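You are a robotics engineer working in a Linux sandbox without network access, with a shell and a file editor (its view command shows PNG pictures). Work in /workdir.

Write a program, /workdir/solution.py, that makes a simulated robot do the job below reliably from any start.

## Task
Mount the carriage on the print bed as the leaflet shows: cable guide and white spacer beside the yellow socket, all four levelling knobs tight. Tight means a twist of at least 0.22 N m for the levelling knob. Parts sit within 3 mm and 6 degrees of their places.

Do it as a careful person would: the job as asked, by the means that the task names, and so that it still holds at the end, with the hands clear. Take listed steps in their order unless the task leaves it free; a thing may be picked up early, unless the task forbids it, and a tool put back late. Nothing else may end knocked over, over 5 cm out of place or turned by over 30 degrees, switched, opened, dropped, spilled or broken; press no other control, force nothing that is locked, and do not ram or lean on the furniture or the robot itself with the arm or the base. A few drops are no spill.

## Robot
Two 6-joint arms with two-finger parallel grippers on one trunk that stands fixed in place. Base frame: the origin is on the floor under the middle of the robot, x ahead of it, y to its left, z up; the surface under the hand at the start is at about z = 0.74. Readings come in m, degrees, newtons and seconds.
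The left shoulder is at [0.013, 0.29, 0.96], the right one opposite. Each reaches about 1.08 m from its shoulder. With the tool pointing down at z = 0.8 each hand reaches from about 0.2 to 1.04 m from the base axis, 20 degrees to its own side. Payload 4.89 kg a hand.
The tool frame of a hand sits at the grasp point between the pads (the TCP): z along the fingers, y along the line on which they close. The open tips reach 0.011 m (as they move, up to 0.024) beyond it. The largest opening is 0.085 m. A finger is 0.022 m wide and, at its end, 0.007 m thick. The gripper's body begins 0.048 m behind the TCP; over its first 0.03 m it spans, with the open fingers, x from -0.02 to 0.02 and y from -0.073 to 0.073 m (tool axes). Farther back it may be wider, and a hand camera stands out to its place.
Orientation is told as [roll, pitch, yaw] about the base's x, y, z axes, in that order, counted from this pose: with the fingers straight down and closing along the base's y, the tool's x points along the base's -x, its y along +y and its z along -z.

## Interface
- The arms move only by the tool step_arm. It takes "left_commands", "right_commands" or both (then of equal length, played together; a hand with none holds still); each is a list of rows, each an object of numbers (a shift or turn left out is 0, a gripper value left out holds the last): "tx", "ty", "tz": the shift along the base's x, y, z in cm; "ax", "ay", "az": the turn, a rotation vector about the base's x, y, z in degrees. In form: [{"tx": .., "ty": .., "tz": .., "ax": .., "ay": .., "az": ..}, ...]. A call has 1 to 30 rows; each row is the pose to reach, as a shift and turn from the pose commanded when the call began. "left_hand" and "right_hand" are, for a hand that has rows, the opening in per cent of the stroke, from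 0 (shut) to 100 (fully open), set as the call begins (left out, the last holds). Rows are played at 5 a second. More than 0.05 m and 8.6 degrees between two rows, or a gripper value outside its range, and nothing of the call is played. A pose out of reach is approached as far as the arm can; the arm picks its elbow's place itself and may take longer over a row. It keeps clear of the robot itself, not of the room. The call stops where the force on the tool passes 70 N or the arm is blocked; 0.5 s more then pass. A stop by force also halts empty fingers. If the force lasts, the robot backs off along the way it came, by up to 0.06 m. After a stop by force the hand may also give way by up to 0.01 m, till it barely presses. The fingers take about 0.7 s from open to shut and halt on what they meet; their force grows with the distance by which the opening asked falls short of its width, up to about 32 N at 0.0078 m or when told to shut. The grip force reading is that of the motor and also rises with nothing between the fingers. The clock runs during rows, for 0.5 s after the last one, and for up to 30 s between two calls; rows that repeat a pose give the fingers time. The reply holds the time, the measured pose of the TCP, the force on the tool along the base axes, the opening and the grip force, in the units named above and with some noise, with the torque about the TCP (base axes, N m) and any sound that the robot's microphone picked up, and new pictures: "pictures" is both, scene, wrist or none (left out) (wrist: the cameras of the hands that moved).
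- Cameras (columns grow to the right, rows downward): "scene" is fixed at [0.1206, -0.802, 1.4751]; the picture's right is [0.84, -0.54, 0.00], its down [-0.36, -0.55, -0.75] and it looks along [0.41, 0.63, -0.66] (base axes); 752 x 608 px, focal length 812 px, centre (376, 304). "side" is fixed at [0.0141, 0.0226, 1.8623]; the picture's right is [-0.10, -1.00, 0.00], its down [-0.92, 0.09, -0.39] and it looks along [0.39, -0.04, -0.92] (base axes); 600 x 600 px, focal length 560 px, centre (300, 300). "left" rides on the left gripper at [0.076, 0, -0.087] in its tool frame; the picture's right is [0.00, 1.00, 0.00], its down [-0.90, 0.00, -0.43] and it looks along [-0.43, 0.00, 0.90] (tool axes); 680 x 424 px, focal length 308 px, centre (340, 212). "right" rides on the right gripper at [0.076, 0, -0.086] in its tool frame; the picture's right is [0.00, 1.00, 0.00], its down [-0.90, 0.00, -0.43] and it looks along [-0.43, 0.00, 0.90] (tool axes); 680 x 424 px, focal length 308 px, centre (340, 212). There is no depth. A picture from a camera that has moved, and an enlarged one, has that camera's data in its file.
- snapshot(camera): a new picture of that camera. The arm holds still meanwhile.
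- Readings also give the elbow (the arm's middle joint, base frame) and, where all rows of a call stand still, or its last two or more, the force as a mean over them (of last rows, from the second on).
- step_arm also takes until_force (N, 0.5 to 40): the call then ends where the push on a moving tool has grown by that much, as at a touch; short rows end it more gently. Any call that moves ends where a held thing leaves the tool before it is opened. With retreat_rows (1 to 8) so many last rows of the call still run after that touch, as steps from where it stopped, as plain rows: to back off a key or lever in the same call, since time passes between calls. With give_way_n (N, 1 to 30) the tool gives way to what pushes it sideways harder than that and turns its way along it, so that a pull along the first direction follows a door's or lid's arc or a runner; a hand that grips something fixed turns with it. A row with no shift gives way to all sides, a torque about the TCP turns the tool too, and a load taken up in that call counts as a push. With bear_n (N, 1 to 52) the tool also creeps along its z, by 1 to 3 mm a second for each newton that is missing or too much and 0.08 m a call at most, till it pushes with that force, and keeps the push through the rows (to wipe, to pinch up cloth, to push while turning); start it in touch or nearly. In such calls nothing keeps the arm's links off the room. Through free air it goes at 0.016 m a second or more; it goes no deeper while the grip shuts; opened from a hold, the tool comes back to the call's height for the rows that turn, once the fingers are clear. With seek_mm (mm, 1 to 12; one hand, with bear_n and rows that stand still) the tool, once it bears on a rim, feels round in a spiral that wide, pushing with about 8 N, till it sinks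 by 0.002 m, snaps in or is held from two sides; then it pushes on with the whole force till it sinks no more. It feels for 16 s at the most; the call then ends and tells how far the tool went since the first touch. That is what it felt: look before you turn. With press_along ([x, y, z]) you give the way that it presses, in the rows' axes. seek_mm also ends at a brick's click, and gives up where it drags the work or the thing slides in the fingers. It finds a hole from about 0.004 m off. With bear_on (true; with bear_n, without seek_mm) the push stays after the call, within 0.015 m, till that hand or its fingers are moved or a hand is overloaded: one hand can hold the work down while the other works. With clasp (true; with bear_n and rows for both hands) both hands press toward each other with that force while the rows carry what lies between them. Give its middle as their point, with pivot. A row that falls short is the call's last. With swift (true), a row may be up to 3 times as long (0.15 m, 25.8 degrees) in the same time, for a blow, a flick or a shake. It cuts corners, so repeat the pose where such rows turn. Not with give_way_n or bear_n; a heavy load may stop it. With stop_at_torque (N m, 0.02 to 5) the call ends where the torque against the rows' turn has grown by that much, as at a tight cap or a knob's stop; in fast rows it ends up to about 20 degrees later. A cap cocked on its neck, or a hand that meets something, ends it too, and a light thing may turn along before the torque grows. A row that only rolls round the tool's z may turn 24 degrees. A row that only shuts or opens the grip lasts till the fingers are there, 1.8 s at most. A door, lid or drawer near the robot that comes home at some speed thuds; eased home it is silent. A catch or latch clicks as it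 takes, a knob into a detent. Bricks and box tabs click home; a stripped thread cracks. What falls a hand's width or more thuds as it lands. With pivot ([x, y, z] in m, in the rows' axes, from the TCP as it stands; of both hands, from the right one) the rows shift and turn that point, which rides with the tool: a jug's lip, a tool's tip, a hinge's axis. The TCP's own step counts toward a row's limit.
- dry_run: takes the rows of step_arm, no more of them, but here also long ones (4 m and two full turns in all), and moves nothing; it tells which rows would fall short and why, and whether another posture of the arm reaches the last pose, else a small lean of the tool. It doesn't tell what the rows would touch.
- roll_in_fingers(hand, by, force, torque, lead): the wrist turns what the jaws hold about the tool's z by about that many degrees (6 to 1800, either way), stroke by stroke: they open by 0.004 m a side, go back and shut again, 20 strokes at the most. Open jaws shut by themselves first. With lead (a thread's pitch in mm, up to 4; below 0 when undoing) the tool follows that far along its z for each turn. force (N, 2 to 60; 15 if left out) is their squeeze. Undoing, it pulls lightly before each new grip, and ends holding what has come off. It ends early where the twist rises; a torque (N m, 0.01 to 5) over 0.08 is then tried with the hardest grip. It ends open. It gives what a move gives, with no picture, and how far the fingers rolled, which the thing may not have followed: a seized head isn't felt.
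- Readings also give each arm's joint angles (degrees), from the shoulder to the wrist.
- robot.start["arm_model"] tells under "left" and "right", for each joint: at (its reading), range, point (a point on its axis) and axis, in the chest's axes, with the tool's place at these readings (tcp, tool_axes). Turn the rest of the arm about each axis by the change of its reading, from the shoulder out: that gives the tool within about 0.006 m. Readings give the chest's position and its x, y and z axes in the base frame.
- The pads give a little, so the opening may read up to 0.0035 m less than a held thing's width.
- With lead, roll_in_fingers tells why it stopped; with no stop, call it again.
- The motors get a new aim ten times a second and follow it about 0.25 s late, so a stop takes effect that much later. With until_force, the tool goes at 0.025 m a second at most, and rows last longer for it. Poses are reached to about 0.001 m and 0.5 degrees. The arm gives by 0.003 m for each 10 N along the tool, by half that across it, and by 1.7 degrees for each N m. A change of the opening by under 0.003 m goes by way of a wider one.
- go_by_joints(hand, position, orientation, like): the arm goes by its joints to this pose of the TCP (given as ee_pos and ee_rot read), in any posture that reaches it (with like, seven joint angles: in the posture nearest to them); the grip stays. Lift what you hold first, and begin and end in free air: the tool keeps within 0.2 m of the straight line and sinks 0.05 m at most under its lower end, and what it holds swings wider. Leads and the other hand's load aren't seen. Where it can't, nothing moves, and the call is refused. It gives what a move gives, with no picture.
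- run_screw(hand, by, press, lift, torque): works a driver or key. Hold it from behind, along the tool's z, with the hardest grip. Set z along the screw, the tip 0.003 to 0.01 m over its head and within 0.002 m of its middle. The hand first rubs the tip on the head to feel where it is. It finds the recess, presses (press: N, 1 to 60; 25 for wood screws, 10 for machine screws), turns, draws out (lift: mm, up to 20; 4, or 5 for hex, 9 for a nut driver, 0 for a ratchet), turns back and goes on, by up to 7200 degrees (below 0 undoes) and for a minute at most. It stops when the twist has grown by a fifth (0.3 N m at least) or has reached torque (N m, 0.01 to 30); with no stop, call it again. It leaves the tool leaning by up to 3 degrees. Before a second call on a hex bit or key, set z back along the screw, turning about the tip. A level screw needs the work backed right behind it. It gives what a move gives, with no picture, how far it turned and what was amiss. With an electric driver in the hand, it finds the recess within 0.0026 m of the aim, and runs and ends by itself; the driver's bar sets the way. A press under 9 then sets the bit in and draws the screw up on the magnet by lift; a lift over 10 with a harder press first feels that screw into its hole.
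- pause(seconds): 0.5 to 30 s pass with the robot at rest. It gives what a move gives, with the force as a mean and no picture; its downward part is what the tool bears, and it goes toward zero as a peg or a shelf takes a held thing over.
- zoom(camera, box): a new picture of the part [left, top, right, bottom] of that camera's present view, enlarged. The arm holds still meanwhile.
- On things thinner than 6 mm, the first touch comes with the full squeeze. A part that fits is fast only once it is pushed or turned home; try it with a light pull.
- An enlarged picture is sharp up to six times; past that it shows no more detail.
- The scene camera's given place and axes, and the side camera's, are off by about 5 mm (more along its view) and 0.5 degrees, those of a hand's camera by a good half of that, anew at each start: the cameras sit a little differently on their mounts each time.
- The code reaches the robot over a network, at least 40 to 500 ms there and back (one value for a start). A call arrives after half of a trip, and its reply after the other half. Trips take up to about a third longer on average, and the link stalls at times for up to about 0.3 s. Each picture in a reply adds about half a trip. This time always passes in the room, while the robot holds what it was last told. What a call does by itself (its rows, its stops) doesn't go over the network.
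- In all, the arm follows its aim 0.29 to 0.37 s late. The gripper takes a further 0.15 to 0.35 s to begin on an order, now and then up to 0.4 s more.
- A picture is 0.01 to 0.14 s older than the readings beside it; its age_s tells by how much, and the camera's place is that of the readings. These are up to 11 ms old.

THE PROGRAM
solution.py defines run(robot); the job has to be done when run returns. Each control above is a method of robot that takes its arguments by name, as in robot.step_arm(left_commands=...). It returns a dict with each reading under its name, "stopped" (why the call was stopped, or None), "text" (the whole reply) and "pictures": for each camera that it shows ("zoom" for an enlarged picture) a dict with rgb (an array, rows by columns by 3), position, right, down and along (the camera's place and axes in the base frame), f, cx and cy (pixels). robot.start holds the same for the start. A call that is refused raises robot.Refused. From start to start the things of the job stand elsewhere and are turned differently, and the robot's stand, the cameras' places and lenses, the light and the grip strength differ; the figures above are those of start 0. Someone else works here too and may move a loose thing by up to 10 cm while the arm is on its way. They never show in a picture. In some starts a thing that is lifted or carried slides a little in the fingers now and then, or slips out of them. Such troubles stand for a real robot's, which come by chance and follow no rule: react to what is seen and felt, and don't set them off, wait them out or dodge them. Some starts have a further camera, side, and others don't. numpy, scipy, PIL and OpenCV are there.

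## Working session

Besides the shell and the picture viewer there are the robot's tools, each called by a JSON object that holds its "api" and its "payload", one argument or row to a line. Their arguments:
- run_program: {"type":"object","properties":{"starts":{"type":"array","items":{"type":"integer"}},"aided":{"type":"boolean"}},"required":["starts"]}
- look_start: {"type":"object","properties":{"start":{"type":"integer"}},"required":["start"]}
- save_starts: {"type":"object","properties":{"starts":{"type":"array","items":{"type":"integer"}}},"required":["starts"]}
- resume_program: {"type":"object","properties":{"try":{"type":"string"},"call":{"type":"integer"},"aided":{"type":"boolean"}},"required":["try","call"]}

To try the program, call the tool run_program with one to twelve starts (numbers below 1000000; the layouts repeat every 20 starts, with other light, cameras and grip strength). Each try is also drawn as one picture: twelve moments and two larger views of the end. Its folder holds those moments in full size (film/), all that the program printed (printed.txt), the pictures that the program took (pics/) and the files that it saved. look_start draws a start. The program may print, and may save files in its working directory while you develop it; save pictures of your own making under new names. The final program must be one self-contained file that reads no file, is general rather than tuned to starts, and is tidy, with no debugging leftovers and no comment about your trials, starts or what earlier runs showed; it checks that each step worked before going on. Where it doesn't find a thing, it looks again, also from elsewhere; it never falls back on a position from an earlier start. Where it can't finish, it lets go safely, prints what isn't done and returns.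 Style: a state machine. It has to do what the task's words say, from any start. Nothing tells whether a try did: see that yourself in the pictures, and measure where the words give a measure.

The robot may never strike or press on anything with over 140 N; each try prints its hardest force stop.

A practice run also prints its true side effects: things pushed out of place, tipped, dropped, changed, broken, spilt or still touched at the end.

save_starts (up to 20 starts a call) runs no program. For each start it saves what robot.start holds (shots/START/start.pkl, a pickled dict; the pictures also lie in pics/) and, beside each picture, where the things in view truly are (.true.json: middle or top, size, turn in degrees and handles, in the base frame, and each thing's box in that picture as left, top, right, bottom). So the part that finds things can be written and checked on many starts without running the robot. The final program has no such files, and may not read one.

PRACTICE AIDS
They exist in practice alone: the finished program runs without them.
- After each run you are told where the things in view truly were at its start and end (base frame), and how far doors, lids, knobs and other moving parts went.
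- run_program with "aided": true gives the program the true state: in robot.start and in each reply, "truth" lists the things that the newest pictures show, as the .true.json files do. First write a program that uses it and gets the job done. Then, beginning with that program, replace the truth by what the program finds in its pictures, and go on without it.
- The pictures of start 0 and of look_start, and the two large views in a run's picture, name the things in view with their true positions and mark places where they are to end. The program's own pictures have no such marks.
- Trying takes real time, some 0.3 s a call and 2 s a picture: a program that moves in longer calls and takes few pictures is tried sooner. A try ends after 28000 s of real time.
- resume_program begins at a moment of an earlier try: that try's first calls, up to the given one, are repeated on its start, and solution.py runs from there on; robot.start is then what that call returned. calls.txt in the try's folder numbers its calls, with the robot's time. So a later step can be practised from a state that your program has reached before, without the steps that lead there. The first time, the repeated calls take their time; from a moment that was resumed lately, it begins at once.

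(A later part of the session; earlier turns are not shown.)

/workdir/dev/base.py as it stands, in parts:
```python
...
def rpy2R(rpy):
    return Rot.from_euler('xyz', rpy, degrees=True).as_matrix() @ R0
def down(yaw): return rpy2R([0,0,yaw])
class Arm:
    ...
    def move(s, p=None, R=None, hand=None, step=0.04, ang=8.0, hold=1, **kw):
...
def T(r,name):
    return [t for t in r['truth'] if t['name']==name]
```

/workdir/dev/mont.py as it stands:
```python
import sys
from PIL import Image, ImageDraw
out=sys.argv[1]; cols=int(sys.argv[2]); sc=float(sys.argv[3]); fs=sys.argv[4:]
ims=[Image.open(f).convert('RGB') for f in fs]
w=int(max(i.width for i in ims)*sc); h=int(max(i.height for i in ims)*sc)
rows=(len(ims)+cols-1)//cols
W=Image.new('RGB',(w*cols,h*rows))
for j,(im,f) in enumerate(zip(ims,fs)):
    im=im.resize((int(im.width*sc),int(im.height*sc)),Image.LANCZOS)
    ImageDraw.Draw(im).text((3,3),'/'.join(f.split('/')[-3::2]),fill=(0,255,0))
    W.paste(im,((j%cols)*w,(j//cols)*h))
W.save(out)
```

View /tmp/m.png

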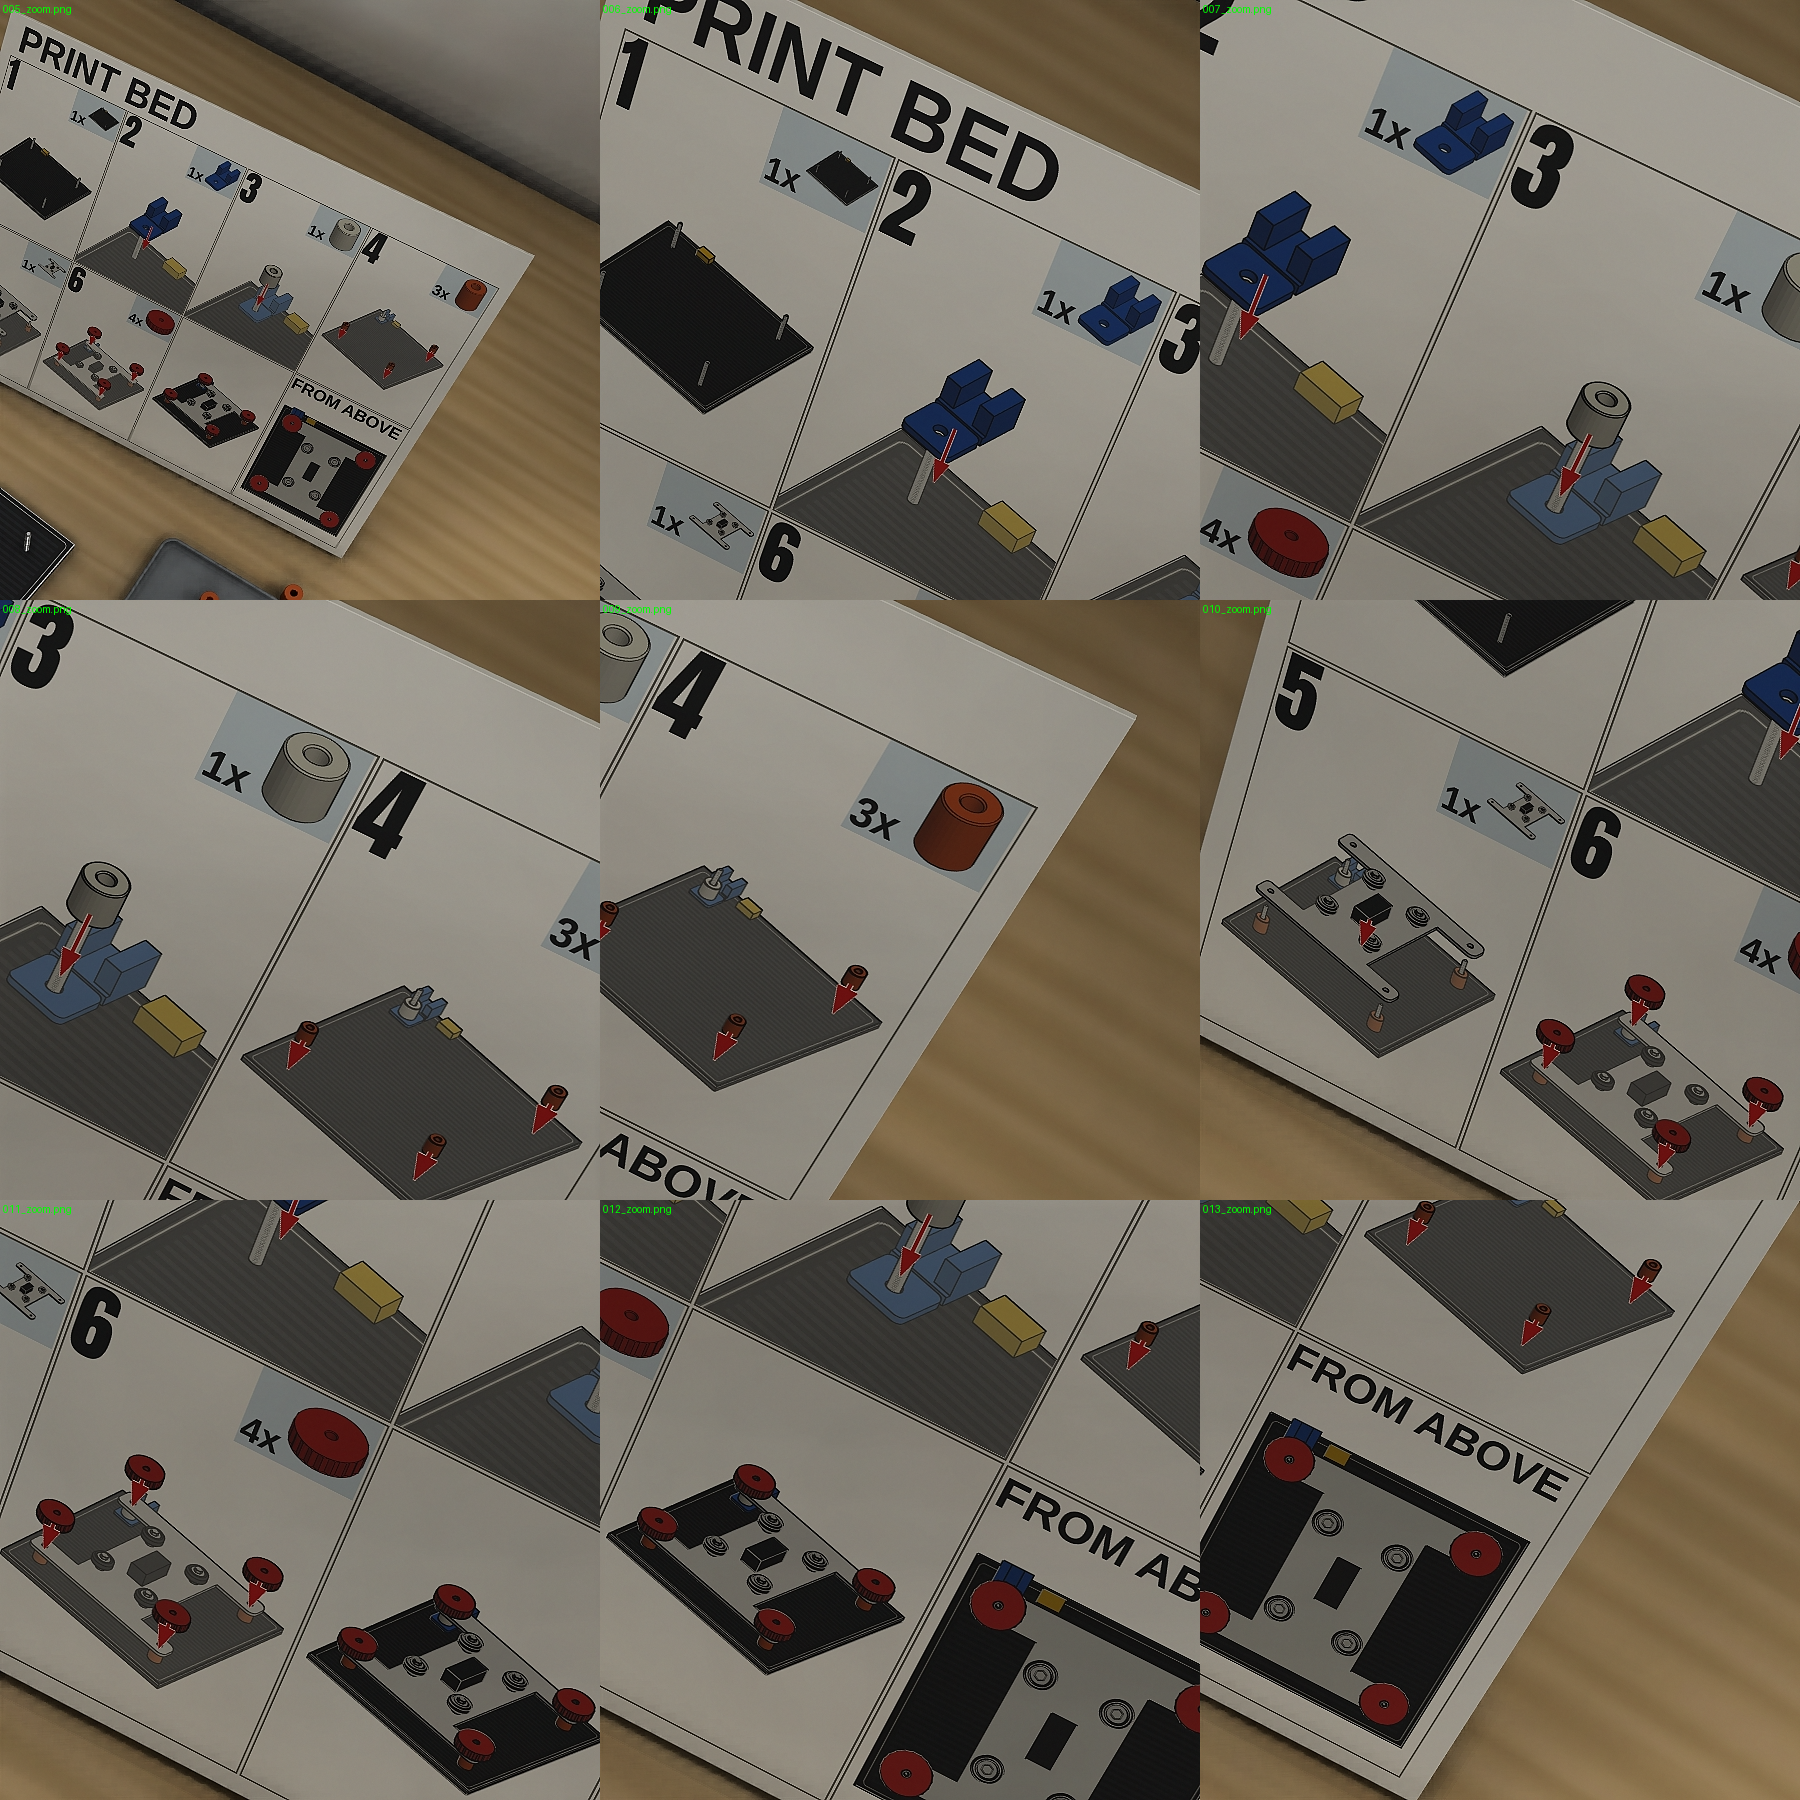

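View /tmp/m2.png

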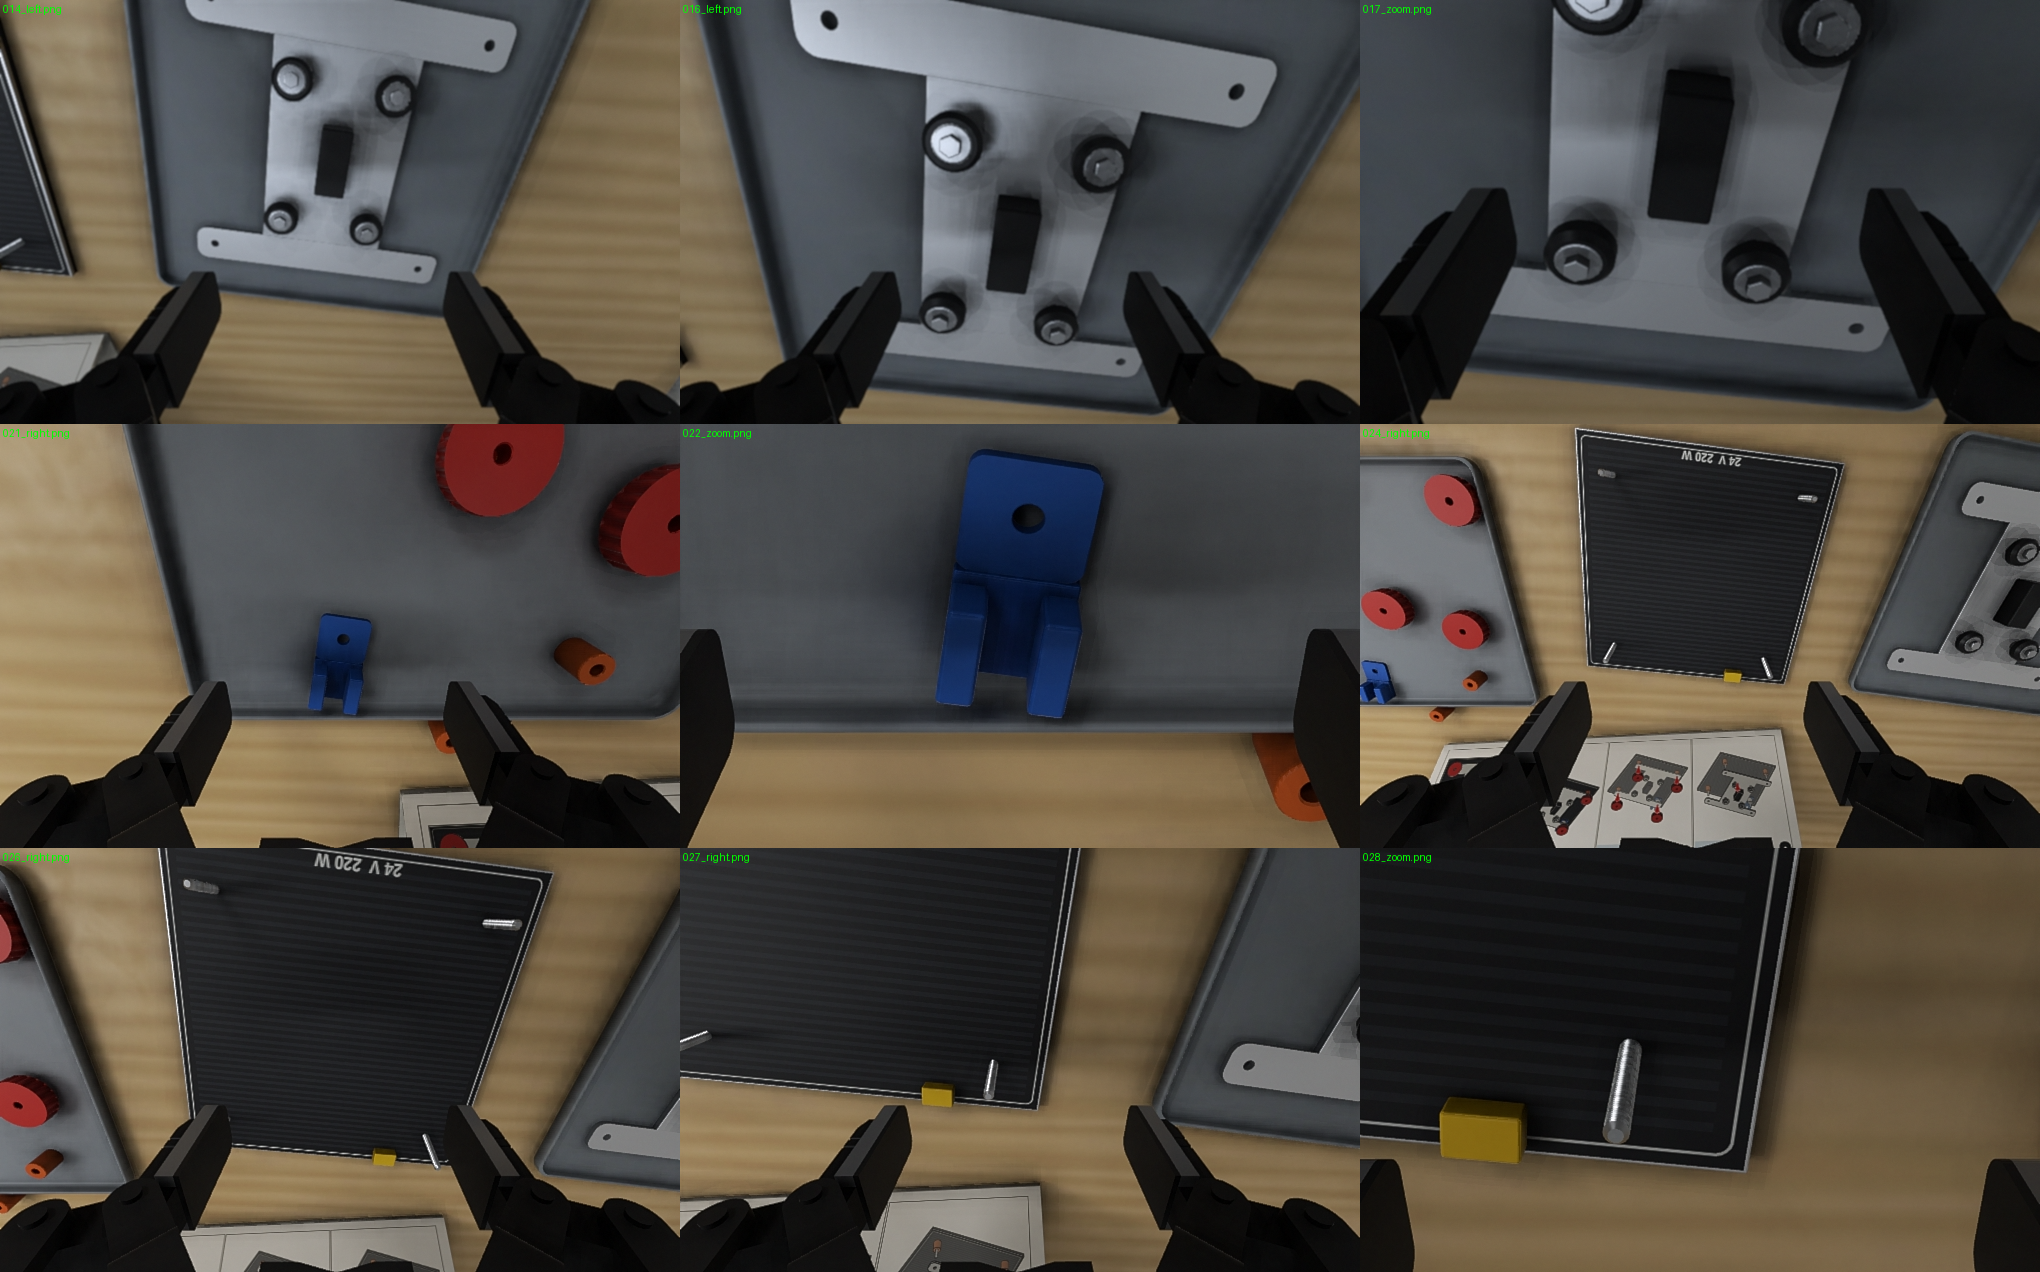

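```bash
cd /workdir; cat > /tmp/a.py <<'E'
import pickle, numpy as np, sys
sys.path.insert(0,'dev')
from base import *
np.set_printoptions(precision=4,suppress=True,linewidth=200)
for i in range(0,20,2):
    s=pickle.load(open(f'shots/{i}/start.pkl','rb'))
    for side in('left','right'):
        p=s['pictures'][side]; Rc=np.array([p['right'],p['down'],p['along']]).T
        Rt=rpy2R(s[side+'_ee_rot'])
        m=s['arm_model'][side]
        print(i,side,Rt.T@(p['position']-np.array(s[side+'_ee_pos'])),(Rt.T@Rc)[:,2],(Rt.T@Rc)[:,0], np.array(m['tcp'])+s['chest position']-s[side+'_ee_pos'])
E
python3 /tmp/a.py
cat dev/base.py > solution.py; cat >> solution.py <<'E'
LOG=[]
def keep(tag,r,side):
    for c,p in r['pictures'].items():
        LOG.append(dict(tag=tag,side=side,pic=p,pos=r[side+'_ee_pos'] if side+'_ee_pos' in r else None,rot=r.get(side+'_ee_rot')))
def run(robot):
    L=Arm(robot,'left'); Rr=Arm(robot,'right')
    st=robot.start
    bed=np.array(T(st,'heated print bed')[0]['centre']); car=np.array(T(st,'bed carriage')[0]['centre'])
    g=np.array(T(st,'cable guide')[0]['centre'])
    L.move([0.45,0.5,1.05])
    Rr.move([bed[0],bed[1],1.0])
    for yaw,pitch,roll,z in ((0,0,0,0.95),(0,20,0,0.92),(45,10,0,0.92),(90,0,0,0.95),(90,20,0,0.92),(0,0,20,0.95),(-45,0,0,0.95),(-90,0,0,0.95),(-90,20,0,0.92),(0,-10,-20,0.95)):
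        R=rpy2R([roll,pitch,yaw])
        target=np.array([bed[0],bed[1],0.744])
        ax=R@np.array([-0.25,0,0.97]); 
        cam=target-ax/abs(ax[2])*(z+0.087-0.744)
        p=cam-R@np.array([0.076,0,-0.087])
        r=Rr.move(p,R,hold=3,pictures='wrist'); keep('bed',r,'right'); print(p,r['right_ee_pos'],r['right_ee_rot'])
    Rr.move([bed[0],bed[1],0.9],down(0))
    # close views of the socket stud
    c,s=np.cos(np.radians(-96)),np.sin(np.radians(-96))
    stud=bed[:2]+np.array([[c,-s],[s,c]])@[-0.085,0.085]
    for yaw in (-6,84,-96):
        r=Rr.move([stud[0],stud[1],0.815],down(yaw),hold=3,pictures='wrist'); keep('stud',r,'right')
        r=robot.zoom(camera='right',box=[240,150,440,275]); keep('studz',r,'right'); print(list(r))
    Rr.move([bed[0],bed[1]-0.1,0.9],down(0))
    for name,yaws in (('cable guide',(-9,81,-99)),('short spacer',(0,90)),('tall spacer',(0,90)),('levelling knob',(0,90))):
        q=np.array(T(st,name)[0]['centre'])
        for yaw in yaws:
            r=Rr.move([q[0],q[1],0.80],down(yaw),hold=3,pictures='wrist'); keep(name,r,'right')
            r=robot.zoom(camera='right',box=[240,160,440,285]); keep(name+'z',r,'right')
    for yaw,z in ((-9,0.86),(81,0.86),(-99,0.86),(-9,0.80)):
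        r=L.move([car[0],car[1],z]+down(yaw)[:,0]*(z-0.8)*0.5,down(yaw),hold=3,pictures='wrist'); keep('car',r,'left')
    for h in (60,45,20,0):
        r=Rr.move([0.5,-0.4,0.85],down(0),hand=h,hold=6,pictures='wrist'); keep('fing',r,'right'); print(h,r['right_width'])
    Rr.move([0.5,-0.4,0.78])
    r=Rr.move([0.5,-0.4,0.74],step=0.004,until_force=3); print(r['text'])
    r=robot.pause(seconds=0.5); print(r['text'])
    Rr.move([0.5,-0.4,0.78],hand=30,hold=5)
    r=Rr.move([0.5,-0.4,0.74],step=0.004,until_force=3); print(r['right_ee_pos'],r['right_ft_force'],r['right_width'])
    Rr.move([0.5,-0.4,0.78],hand=55,hold=5)
    r=Rr.move([0.5,-0.4,0.74],step=0.004,until_force=3); print(r['right_ee_pos'],r['right_ft_force'],r['right_width'])
    Rr.move([0.5,-0.4,0.78],hand=100,hold=5)
    r=Rr.move([0.5,-0.4,0.74],step=0.004,until_force=3); print(r['right_ee_pos'],r['right_ft_force'],r['right_width'])
    Rr.move([0.5,-0.4,0.85])
    pickle.dump(LOG,open('log.pkl','wb'))
E
```

```text
0 left [ 0.0768 -0.0001 -0.0865] [-0.4295 -0.0009  0.903 ] [-0.001   1.      0.0006] [ 0.     -0.0003 -0.0001]
0 right [ 0.0761  0.0001 -0.0862] [-0.4298 -0.0005  0.9029] [-0.0015  1.     -0.0001] [ 0.     -0.0004  0.0001]
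2 left [ 0.0761 -0.0001 -0.0864] [-0.4302  0.0026  0.9028] [ 0.0029  1.     -0.0015] [ 0.0004 -0.0004 -0.0003]
2 right [ 0.0759 -0.0002 -0.0871] [-0.4301  0.0024  0.9028] [ 0.0027  1.     -0.0014] [ 0.0002 -0.0004 -0.0002]
4 left [ 0.0764  0.0001 -0.0864] [-0.4318  0.0014  0.902 ] [-0.0008  1.     -0.0019] [-0.0003 -0.0002 -0.0001]
4 right [ 0.0763 -0.0002 -0.0875] [-0.4306  0.0002  0.9026] [-0.0011  1.     -0.0008] [-0.0002 -0.0002  0.0001]
6 left [ 0.0763 -0.0002 -0.0866] [-0.431   0.      0.9023] [0.0002 1.     0.0001] [ 0.0001 -0.0002 -0.0002]
6 right [ 0.0763  0.0004 -0.0872] [-0.431   0.0001  0.9024] [0.0003 1.     0.    ] [ 0.0002  0.     -0.0001]
8 left [ 0.0764 -0.0004 -0.0867] [-0.4313  0.0001  0.9022] [0.0003 1.     0.0001] [ 0.     -0.0004  0.0003]
8 right [ 0.076  -0.0001 -0.0874] [-0.4309 -0.0001  0.9024] [0.0001 1.     0.0002] [ 0.     -0.0004  0.0001]
10 left [ 0.0763  0.0001 -0.0864] [-0.4297 -0.0003  0.903 ] [0.0014 1.     0.001 ] [ 0.     -0.0003 -0.0001]
10 right [ 0.0761 -0.0006 -0.0874] [-0.4296 -0.0003  0.903 ] [0.0014 1.     0.0011] [-0.0001 -0.0004  0.    ]
12 left [ 0.0764  0.0001 -0.0866] [-0.4295  0.0003  0.903 ] [-0.0006  1.     -0.0007] [0.0002 0.0002 0.0001]
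12 right [ 0.0764 -0.0001 -0.0873] [-0.4296  0.0003  0.903 ] [-0.0008  1.     -0.0006] [-0.      0.0002  0.0001]
14 left [ 0.0761 -0.0004 -0.0867] [-0.4314  0.0005  0.9021] [0.0012 1.     0.    ] [-0.0001 -0.0005  0.0002]
14 right [ 0.0765  0.0003 -0.0871] [-0.4314  0.0012  0.9022] [ 0.0011  1.     -0.0009] [-0.0002 -0.0003 -0.    ]
16 left [ 0.0764  0.0003 -0.0868] [-0.4308 -0.0007  0.9025] [-0.0001  1.      0.0008] [ 0.0002 -0.0001  0.0002]
16 right [ 0.0757  0.0001 -0.0867] [-0.4305 -0.0007  0.9026] [-0.0004  1.      0.0006] [ 0.0001 -0.0001 -0.    ]
18 left [ 0.0763 -0.0004 -0.0866] [-0.4295 -0.0001  0.9031] [0.0003 1.     0.0003] [ 0.0003 -0.0001 -0.0001]
18 right [ 0.0762  0.0004 -0.0875] [-0.4291  0.0002  0.9033] [0.0004 1.     0.    ] [ 0.0003  0.0002 -0.0002]
```

{"api": "run_program", "payload": {
  "starts": [3],
  "aided": true
}}

```text
start 3: the program crashed; ended at 101 s after 47 calls; force stops 3, the hardest at 78 N; side effects: none; picture: runs/004_start3/film.png
truly, at the start (base frame, m): heated print bed middle [0.397, 0.171, 0.761], turned -96.0 degrees; cable guide middle [0.512, -0.187, 0.751], turned -99.0 degrees; short spacer middle [0.299, -0.302, 0.747], turned -148.0 degrees; tall spacer middle [0.509, -0.073, 0.753], turned 101.0 degrees; tall spacer middle [0.555, -0.129, 0.749], turned 159.0 degrees; tall spacer middle [0.373, -0.331, 0.749], turned 3.0 degrees; bed carriage middle [0.419, 0.481, 0.755], turned -99.0 degrees; levelling knob middle [0.329, -0.035, 0.751], turned -170.0 degrees; levelling knob middle [0.319, -0.156, 0.751], turned -76.0 degrees; levelling knob middle [0.448, -0.063, 0.751], turned 146.0 degrees; levelling knob middle [0.426, -0.132, 0.751], turned -90.0 degrees; print bed leaflet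 middle [0.693, 0.068, 0.873], turned -87.0 degrees; print bed parts tray middle [0.419, 0.481, 0.746], turned -99.0 degrees; print bed fittings tray middle [0.421, -0.137, 0.746], turned -90.0 degrees
truly, at the end (base frame, m): heated print bed middle [0.397, 0.171, 0.761], turned -96.0 degrees; cable guide middle [0.512, -0.187, 0.751], turned -99.0 degrees; short spacer middle [0.299, -0.302, 0.747], turned -148.0 degrees; tall spacer middle [0.509, -0.073, 0.753], turned 101.0 degrees; tall spacer middle [0.555, -0.129, 0.749], turned 159.0 degrees; tall spacer middle [0.373, -0.331, 0.749], turned 3.0 degrees; bed carriage middle [0.419, 0.481, 0.755], turned -99.0 degrees; levelling knob middle [0.329, -0.035, 0.751], turned -170.0 degrees; levelling knob middle [0.319, -0.156, 0.751], turned -76.0 degrees; levelling knob middle [0.448, -0.063, 0.751], turned 146.0 degrees; levelling knob middle [0.426, -0.132, 0.751], turned -90.0 degrees; print bed parts tray middle [0.419, 0.481, 0.746], turned -99.0 degrees; print bed leaflet middle [0.699, 0.07, 0.873], turned -88.0 degrees; print bed fittings tray middle [0.421, -0.137, 0.746], turned -90.0 degrees
[0.39748454 0.171      0.95      ] [0.3975, 0.1713, 0.9492] [0.0, 0.0, 0.0]
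[0.46420531 0.171      0.89925321] [0.4641, 0.1707, 0.8991] [-0.2, 19.9, 0.1]
[0.42476041 0.19876041 0.90812446] [0.4249, 0.199, 0.9086] [0.0, 9.9, 44.9]
[0.397      0.17148454 0.95      ] [0.3965, 0.172, 0.95] [0.1, 0.0, 89.8]
[0.397      0.23820531 0.89925321] [0.3961, 0.2377, 0.9001] [0.0, 19.8, 90.2]
[0.39263812 0.09411247 0.95524674] [0.3923, 0.0946, 0.9549] [20.2, 0.0, -0.1]
[0.39734262 0.17065738 0.95      ] [0.3968, 0.1703, 0.9501] [0.1, 0.0, -44.8]
[0.397      0.17051546 0.95      ] [0.3969, 0.1703, 0.9503] [0.1, 0.0, -90.0]
[0.397      0.10379469 0.89925321] [0.3976, 0.1039, 0.8996] [-0.1, 20.0, -90.1]
[0.34730655 0.25503582 0.96968602] [0.3475, 0.2556, 0.9703] [-20.0, -10.2, -0.1]
['stopped', 'text', '3.39 times; it has an f, cx and cy of its own', 'truth', 'pictures']
['stopped', 'text', '3.39 times; it has an f, cx and cy of its own', 'truth', 'pictures']
['stopped', 'text', '3.39 times; it has an f, cx and cy of its own', 'truth', 'pictures']
stopped stopped in row 9 (right hand): the force on the tool passed its limit at 70 N (the readings are from after the stop) (hand on the other arm); the commanded pose is now the measured one
stopped stopped in row 3 (left hand): the force on the tool passed its limit at 78 N (the readings are from after the stop) (hand on the other arm); the commanded pose is now the measured one
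60 0.0514
45 0.0389
20 0.0167
0 0.0
stopped stopped in row 3 (right hand): the force on the tool passed its limit at 77 N (the readings are from after the stop); the commanded pose is now the measured one
Traceback (most recent call last):
  File "solution.py", line 69, in run
    r=Rr.move([0.5,-0.4,0.74],step=0.004,until_force=3); print(r['text'])
  File "solution.py", line 17, in move
    assert n+hold<=30
           ^^^^^^^^^^
AssertionError
```

```bash
cd /workdir; ls runs/*; cat runs/004*/printed.txt | grep -v "^left\|chest\|elbow"
```

```text
runs/002_start1:
pics

runs/003_start3:
calls.txt
film
film.png
pics
printed.txt
solution.py

runs/004_start3:
calls.txt
film
film.png
pics
printed.txt
solution.py
[0.39748454 0.171      0.95      ] [0.3975, 0.1713, 0.9492] [0.0, 0.0, 0.0]
[0.46420531 0.171      0.89925321] [0.4641, 0.1707, 0.8991] [-0.2, 19.9, 0.1]
[0.42476041 0.19876041 0.90812446] [0.4249, 0.199, 0.9086] [0.0, 9.9, 44.9]
[0.397      0.17148454 0.95      ] [0.3965, 0.172, 0.95] [0.1, 0.0, 89.8]
[0.397      0.23820531 0.89925321] [0.3961, 0.2377, 0.9001] [0.0, 19.8, 90.2]
[0.39263812 0.09411247 0.95524674] [0.3923, 0.0946, 0.9549] [20.2, 0.0, -0.1]
[0.39734262 0.17065738 0.95      ] [0.3968, 0.1703, 0.9501] [0.1, 0.0, -44.8]
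[0.397      0.17051546 0.95      ] [0.3969, 0.1703, 0.9503] [0.1, 0.0, -90.0]
[0.397      0.10379469 0.89925321] [0.3976, 0.1039, 0.8996] [-0.1, 20.0, -90.1]
[0.34730655 0.25503582 0.96968602] [0.3475, 0.2556, 0.9703] [-20.0, -10.2, -0.1]
['stopped', 'text', '3.39 times; it has an f, cx and cy of its own', 'truth', 'pictures']
['stopped', 'text', '3.39 times; it has an f, cx and cy of its own', 'truth', 'pictures']
['stopped', 'text', '3.39 times; it has an f, cx and cy of its own', 'truth', 'pictures']
stopped stopped in row 9 (right hand): the force on the tool passed its limit at 70 N (the readings are from after the stop) (hand on the other arm); the commanded pose is now the measured one
stopped stopped in row 3 (left hand): the force on the tool passed its limit at 78 N (the readings are from after the stop) (hand on the other arm); the commanded pose is now the measured one
60 0.0514
45 0.0389
20 0.0167
0 0.0
stopped stopped in row 3 (right hand): the force on the tool passed its limit at 77 N (the readings are from after the stop); the commanded pose is now the measured one
Traceback (most recent call last):
  File "solution.py", line 69, in run
    r=Rr.move([0.5,-0.4,0.74],step=0.004,until_force=3); print(r['text'])
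  File "solution.py", line 17, in move
    assert n+hold<=30
           ^^^^^^^^^^
AssertionError
```

```bash
cd /workdir; cat runs/004_start3/calls.txt | tr '\n' ';'; ls runs/004_start3/pics | grep png | tr '\n' ' '
```

```text
1 2.4 s step_arm;2 5.6 s step_arm;3 7.6 s step_arm;4 10.0 s step_arm;5 12.9 s step_arm;6 15.9 s step_arm;7 18.3 s step_arm;8 22.7 s step_arm;9 25.8 s step_arm;10 28.8 s step_arm;11 31.1 s step_arm;12 35.4 s step_arm;13 37.4 s step_arm;14 39.8 s step_arm;15 40.2 s zoom;16 44.4 s step_arm;17 44.9 s zoom;18 49.8 s step_arm;19 50.3 s zoom;20 51.7 s step_arm;21 53.2 s step_arm;22 53.6 s zoom;23 54.9 s step_arm;24 55.4 s zoom;25 56.8 s step_arm;26 57.2 s zoom;27 58.5 s step_arm;28 59.1 s zoom;29 60.4 s step_arm;30 60.9 s zoom;31 63.3 s step_arm;32 63.8 s zoom;33 66.3 s step_arm;34 66.7 s zoom;35 70.9 s step_arm;36 71.3 s zoom;37 75.4 s step_arm;38 75.9 s zoom;39 78.7 s step_arm;40 82.2 s step_arm;41 84.9 s step_arm;42 90.1 s step_arm;43 91.5 s step_arm;44 93.0 s step_arm;45 96.0 s step_arm;46 99.0 s step_arm;47 100.7 s step_arm;000_left.png 000_right.png 000_scene.png 000_side.png 004_right.png 005_right.png 006_right.png 008_right.png 009_right.png 011_right.png 012_right.png 014_right.png 015_right.png 017_right.png 020_right.png 021_zoom.png 022_right.png 024_zoom.png 025_right.png 027_zoom.png 029_right.png 030_zoom.png 031_right.png 032_zoom.png 034_right.png 035_zoom.png 036_right.png 037_zoom.png 038_right.png 039_zoom.png 041_right.png 042_zoom.png 043_right.png 045_zoom.png 046_right.png 047_zoom.png 048_right.png 050_zoom.png 051_left.png 052_left.png 054_left.png 055_left.png 057_right.png 058_right.png 059_right.png 061_right.png 
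```

View /workdir/runs/004_start3/film.png

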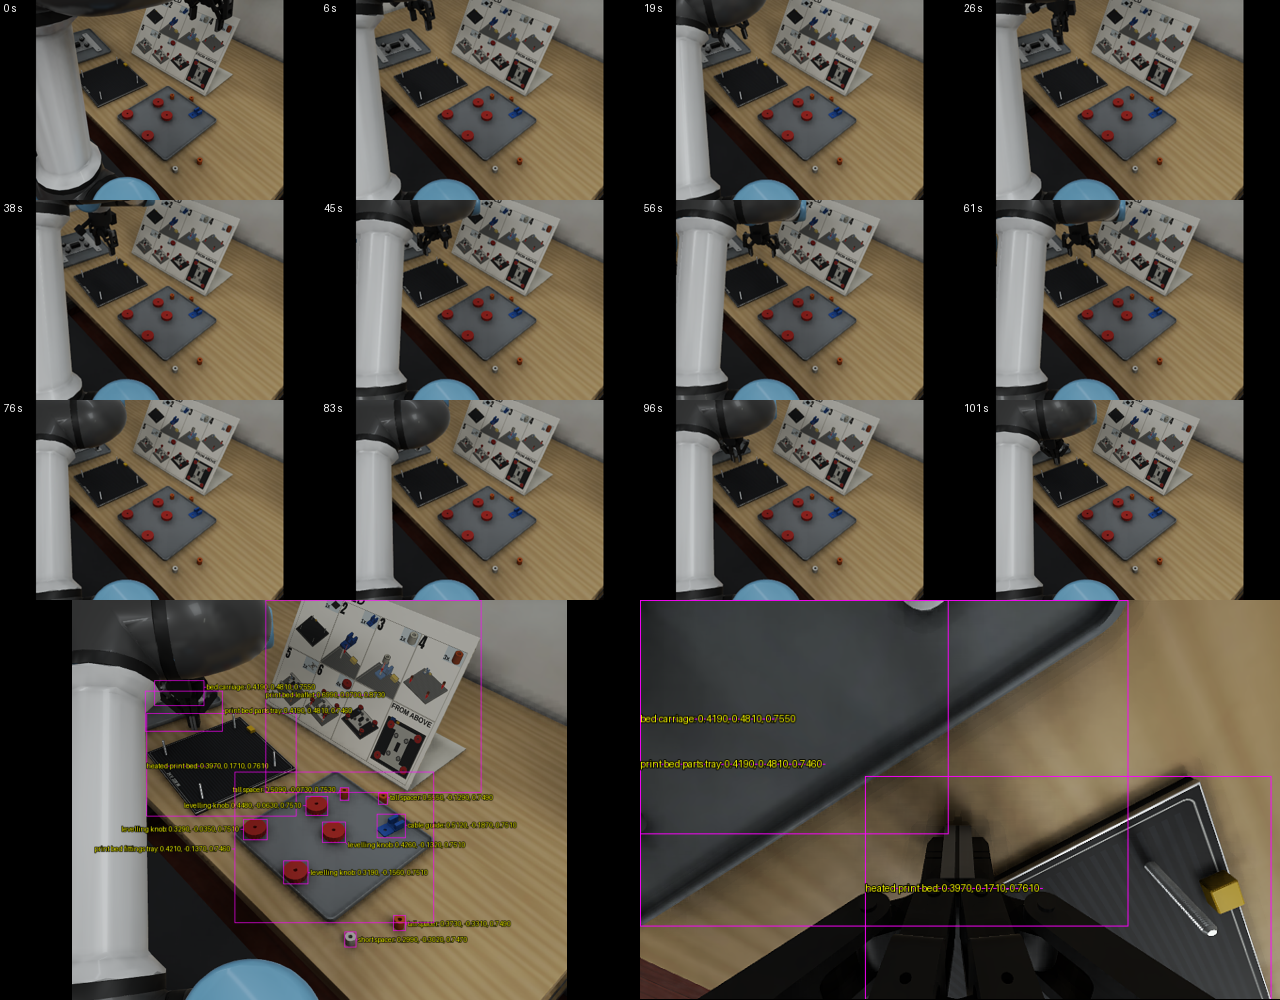

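```bash
cd /workdir; cat > dev/io.py <<'E'
E
rm dev/io.py; cat > dev/util.py <<'E'
import json, numpy as np, cv2
from PIL import Image
np.set_printoptions(precision=4,suppress=True,linewidth=200)
def load(path):
    path=path[:-4] if path.endswith('.png') else path
    d=json.load(open(path+'.json'))
    for k in('position','right','down','along'): d[k]=np.array(d[k])
    d['rgb']=np.array(Image.open(path+'.png').convert('RGB'))
    return d
E
cat > /tmp/a.py <<'E'
import sys; sys.path.insert(0,'dev')
from base import *; from util import *
import re
L=open('runs/004_start3/printed.txt').read().split('\n')[:10]
for n,l in zip((4,5,6,8,9,11,12,14,15,17),L):
    a=re.findall(r'\[([^\]]*)\]',l); pos=np.array(eval(a[1])); Rt=rpy2R(eval(a[2]))
    p=load(f'runs/004_start3/pics/{n:03d}_right'); Rc=np.array([p['right'],p['down'],p['along']]).T
    print(Rt.T@(p['position']-pos),(Rt.T@Rc)[:,2],(Rt.T@Rc)[:,0])
E
python3 /tmp/a.py; cd runs/004_start3/pics;  python3 ../../../dev/mont.py /tmp/m2.png 3 0.9 004_right.png 005_right.png 006_right.png 009_right.png 011_right.png 015_right.png 020_right.png 021_zoom.png 024_zoom.png
```

```text
[ 0.0761  0.     -0.0873] [-0.4304 -0.0004  0.9027] [0.0001 1.     0.0005]
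[ 0.0765  0.0004 -0.0875] [-0.4295 -0.001   0.903 ] [-0.0004  1.      0.001 ]
[ 0.0762  0.0002 -0.0872] [-0.4296  0.0003  0.903 ] [ 0.0004  1.     -0.0001]
[ 0.0758 -0.     -0.0873] [-0.4291 -0.0003  0.9033] [0.0005 1.     0.0005]
[ 0.0764 -0.0001 -0.0875] [-0.4291  0.0002  0.9034] [0.0009 1.     0.0002]
[ 0.0764  0.0004 -0.0874] [-0.4298  0.0002  0.9029] [0.0007 1.     0.0001]
[ 0.0766  0.0006 -0.0873] [-0.4309  0.0002  0.9024] [-0.0001  1.     -0.0003]
[ 0.0768  0.0003 -0.0876] [-0.4312  0.0004  0.9023] [-0.0002  1.     -0.0005]
[ 0.0768  0.0002 -0.0871] [-0.431  -0.0007  0.9023] [0.0004 1.     0.001 ]
[ 0.0763 -0.     -0.0873] [-0.4295 -0.0005  0.9031] [0.0001 1.     0.0006]
```

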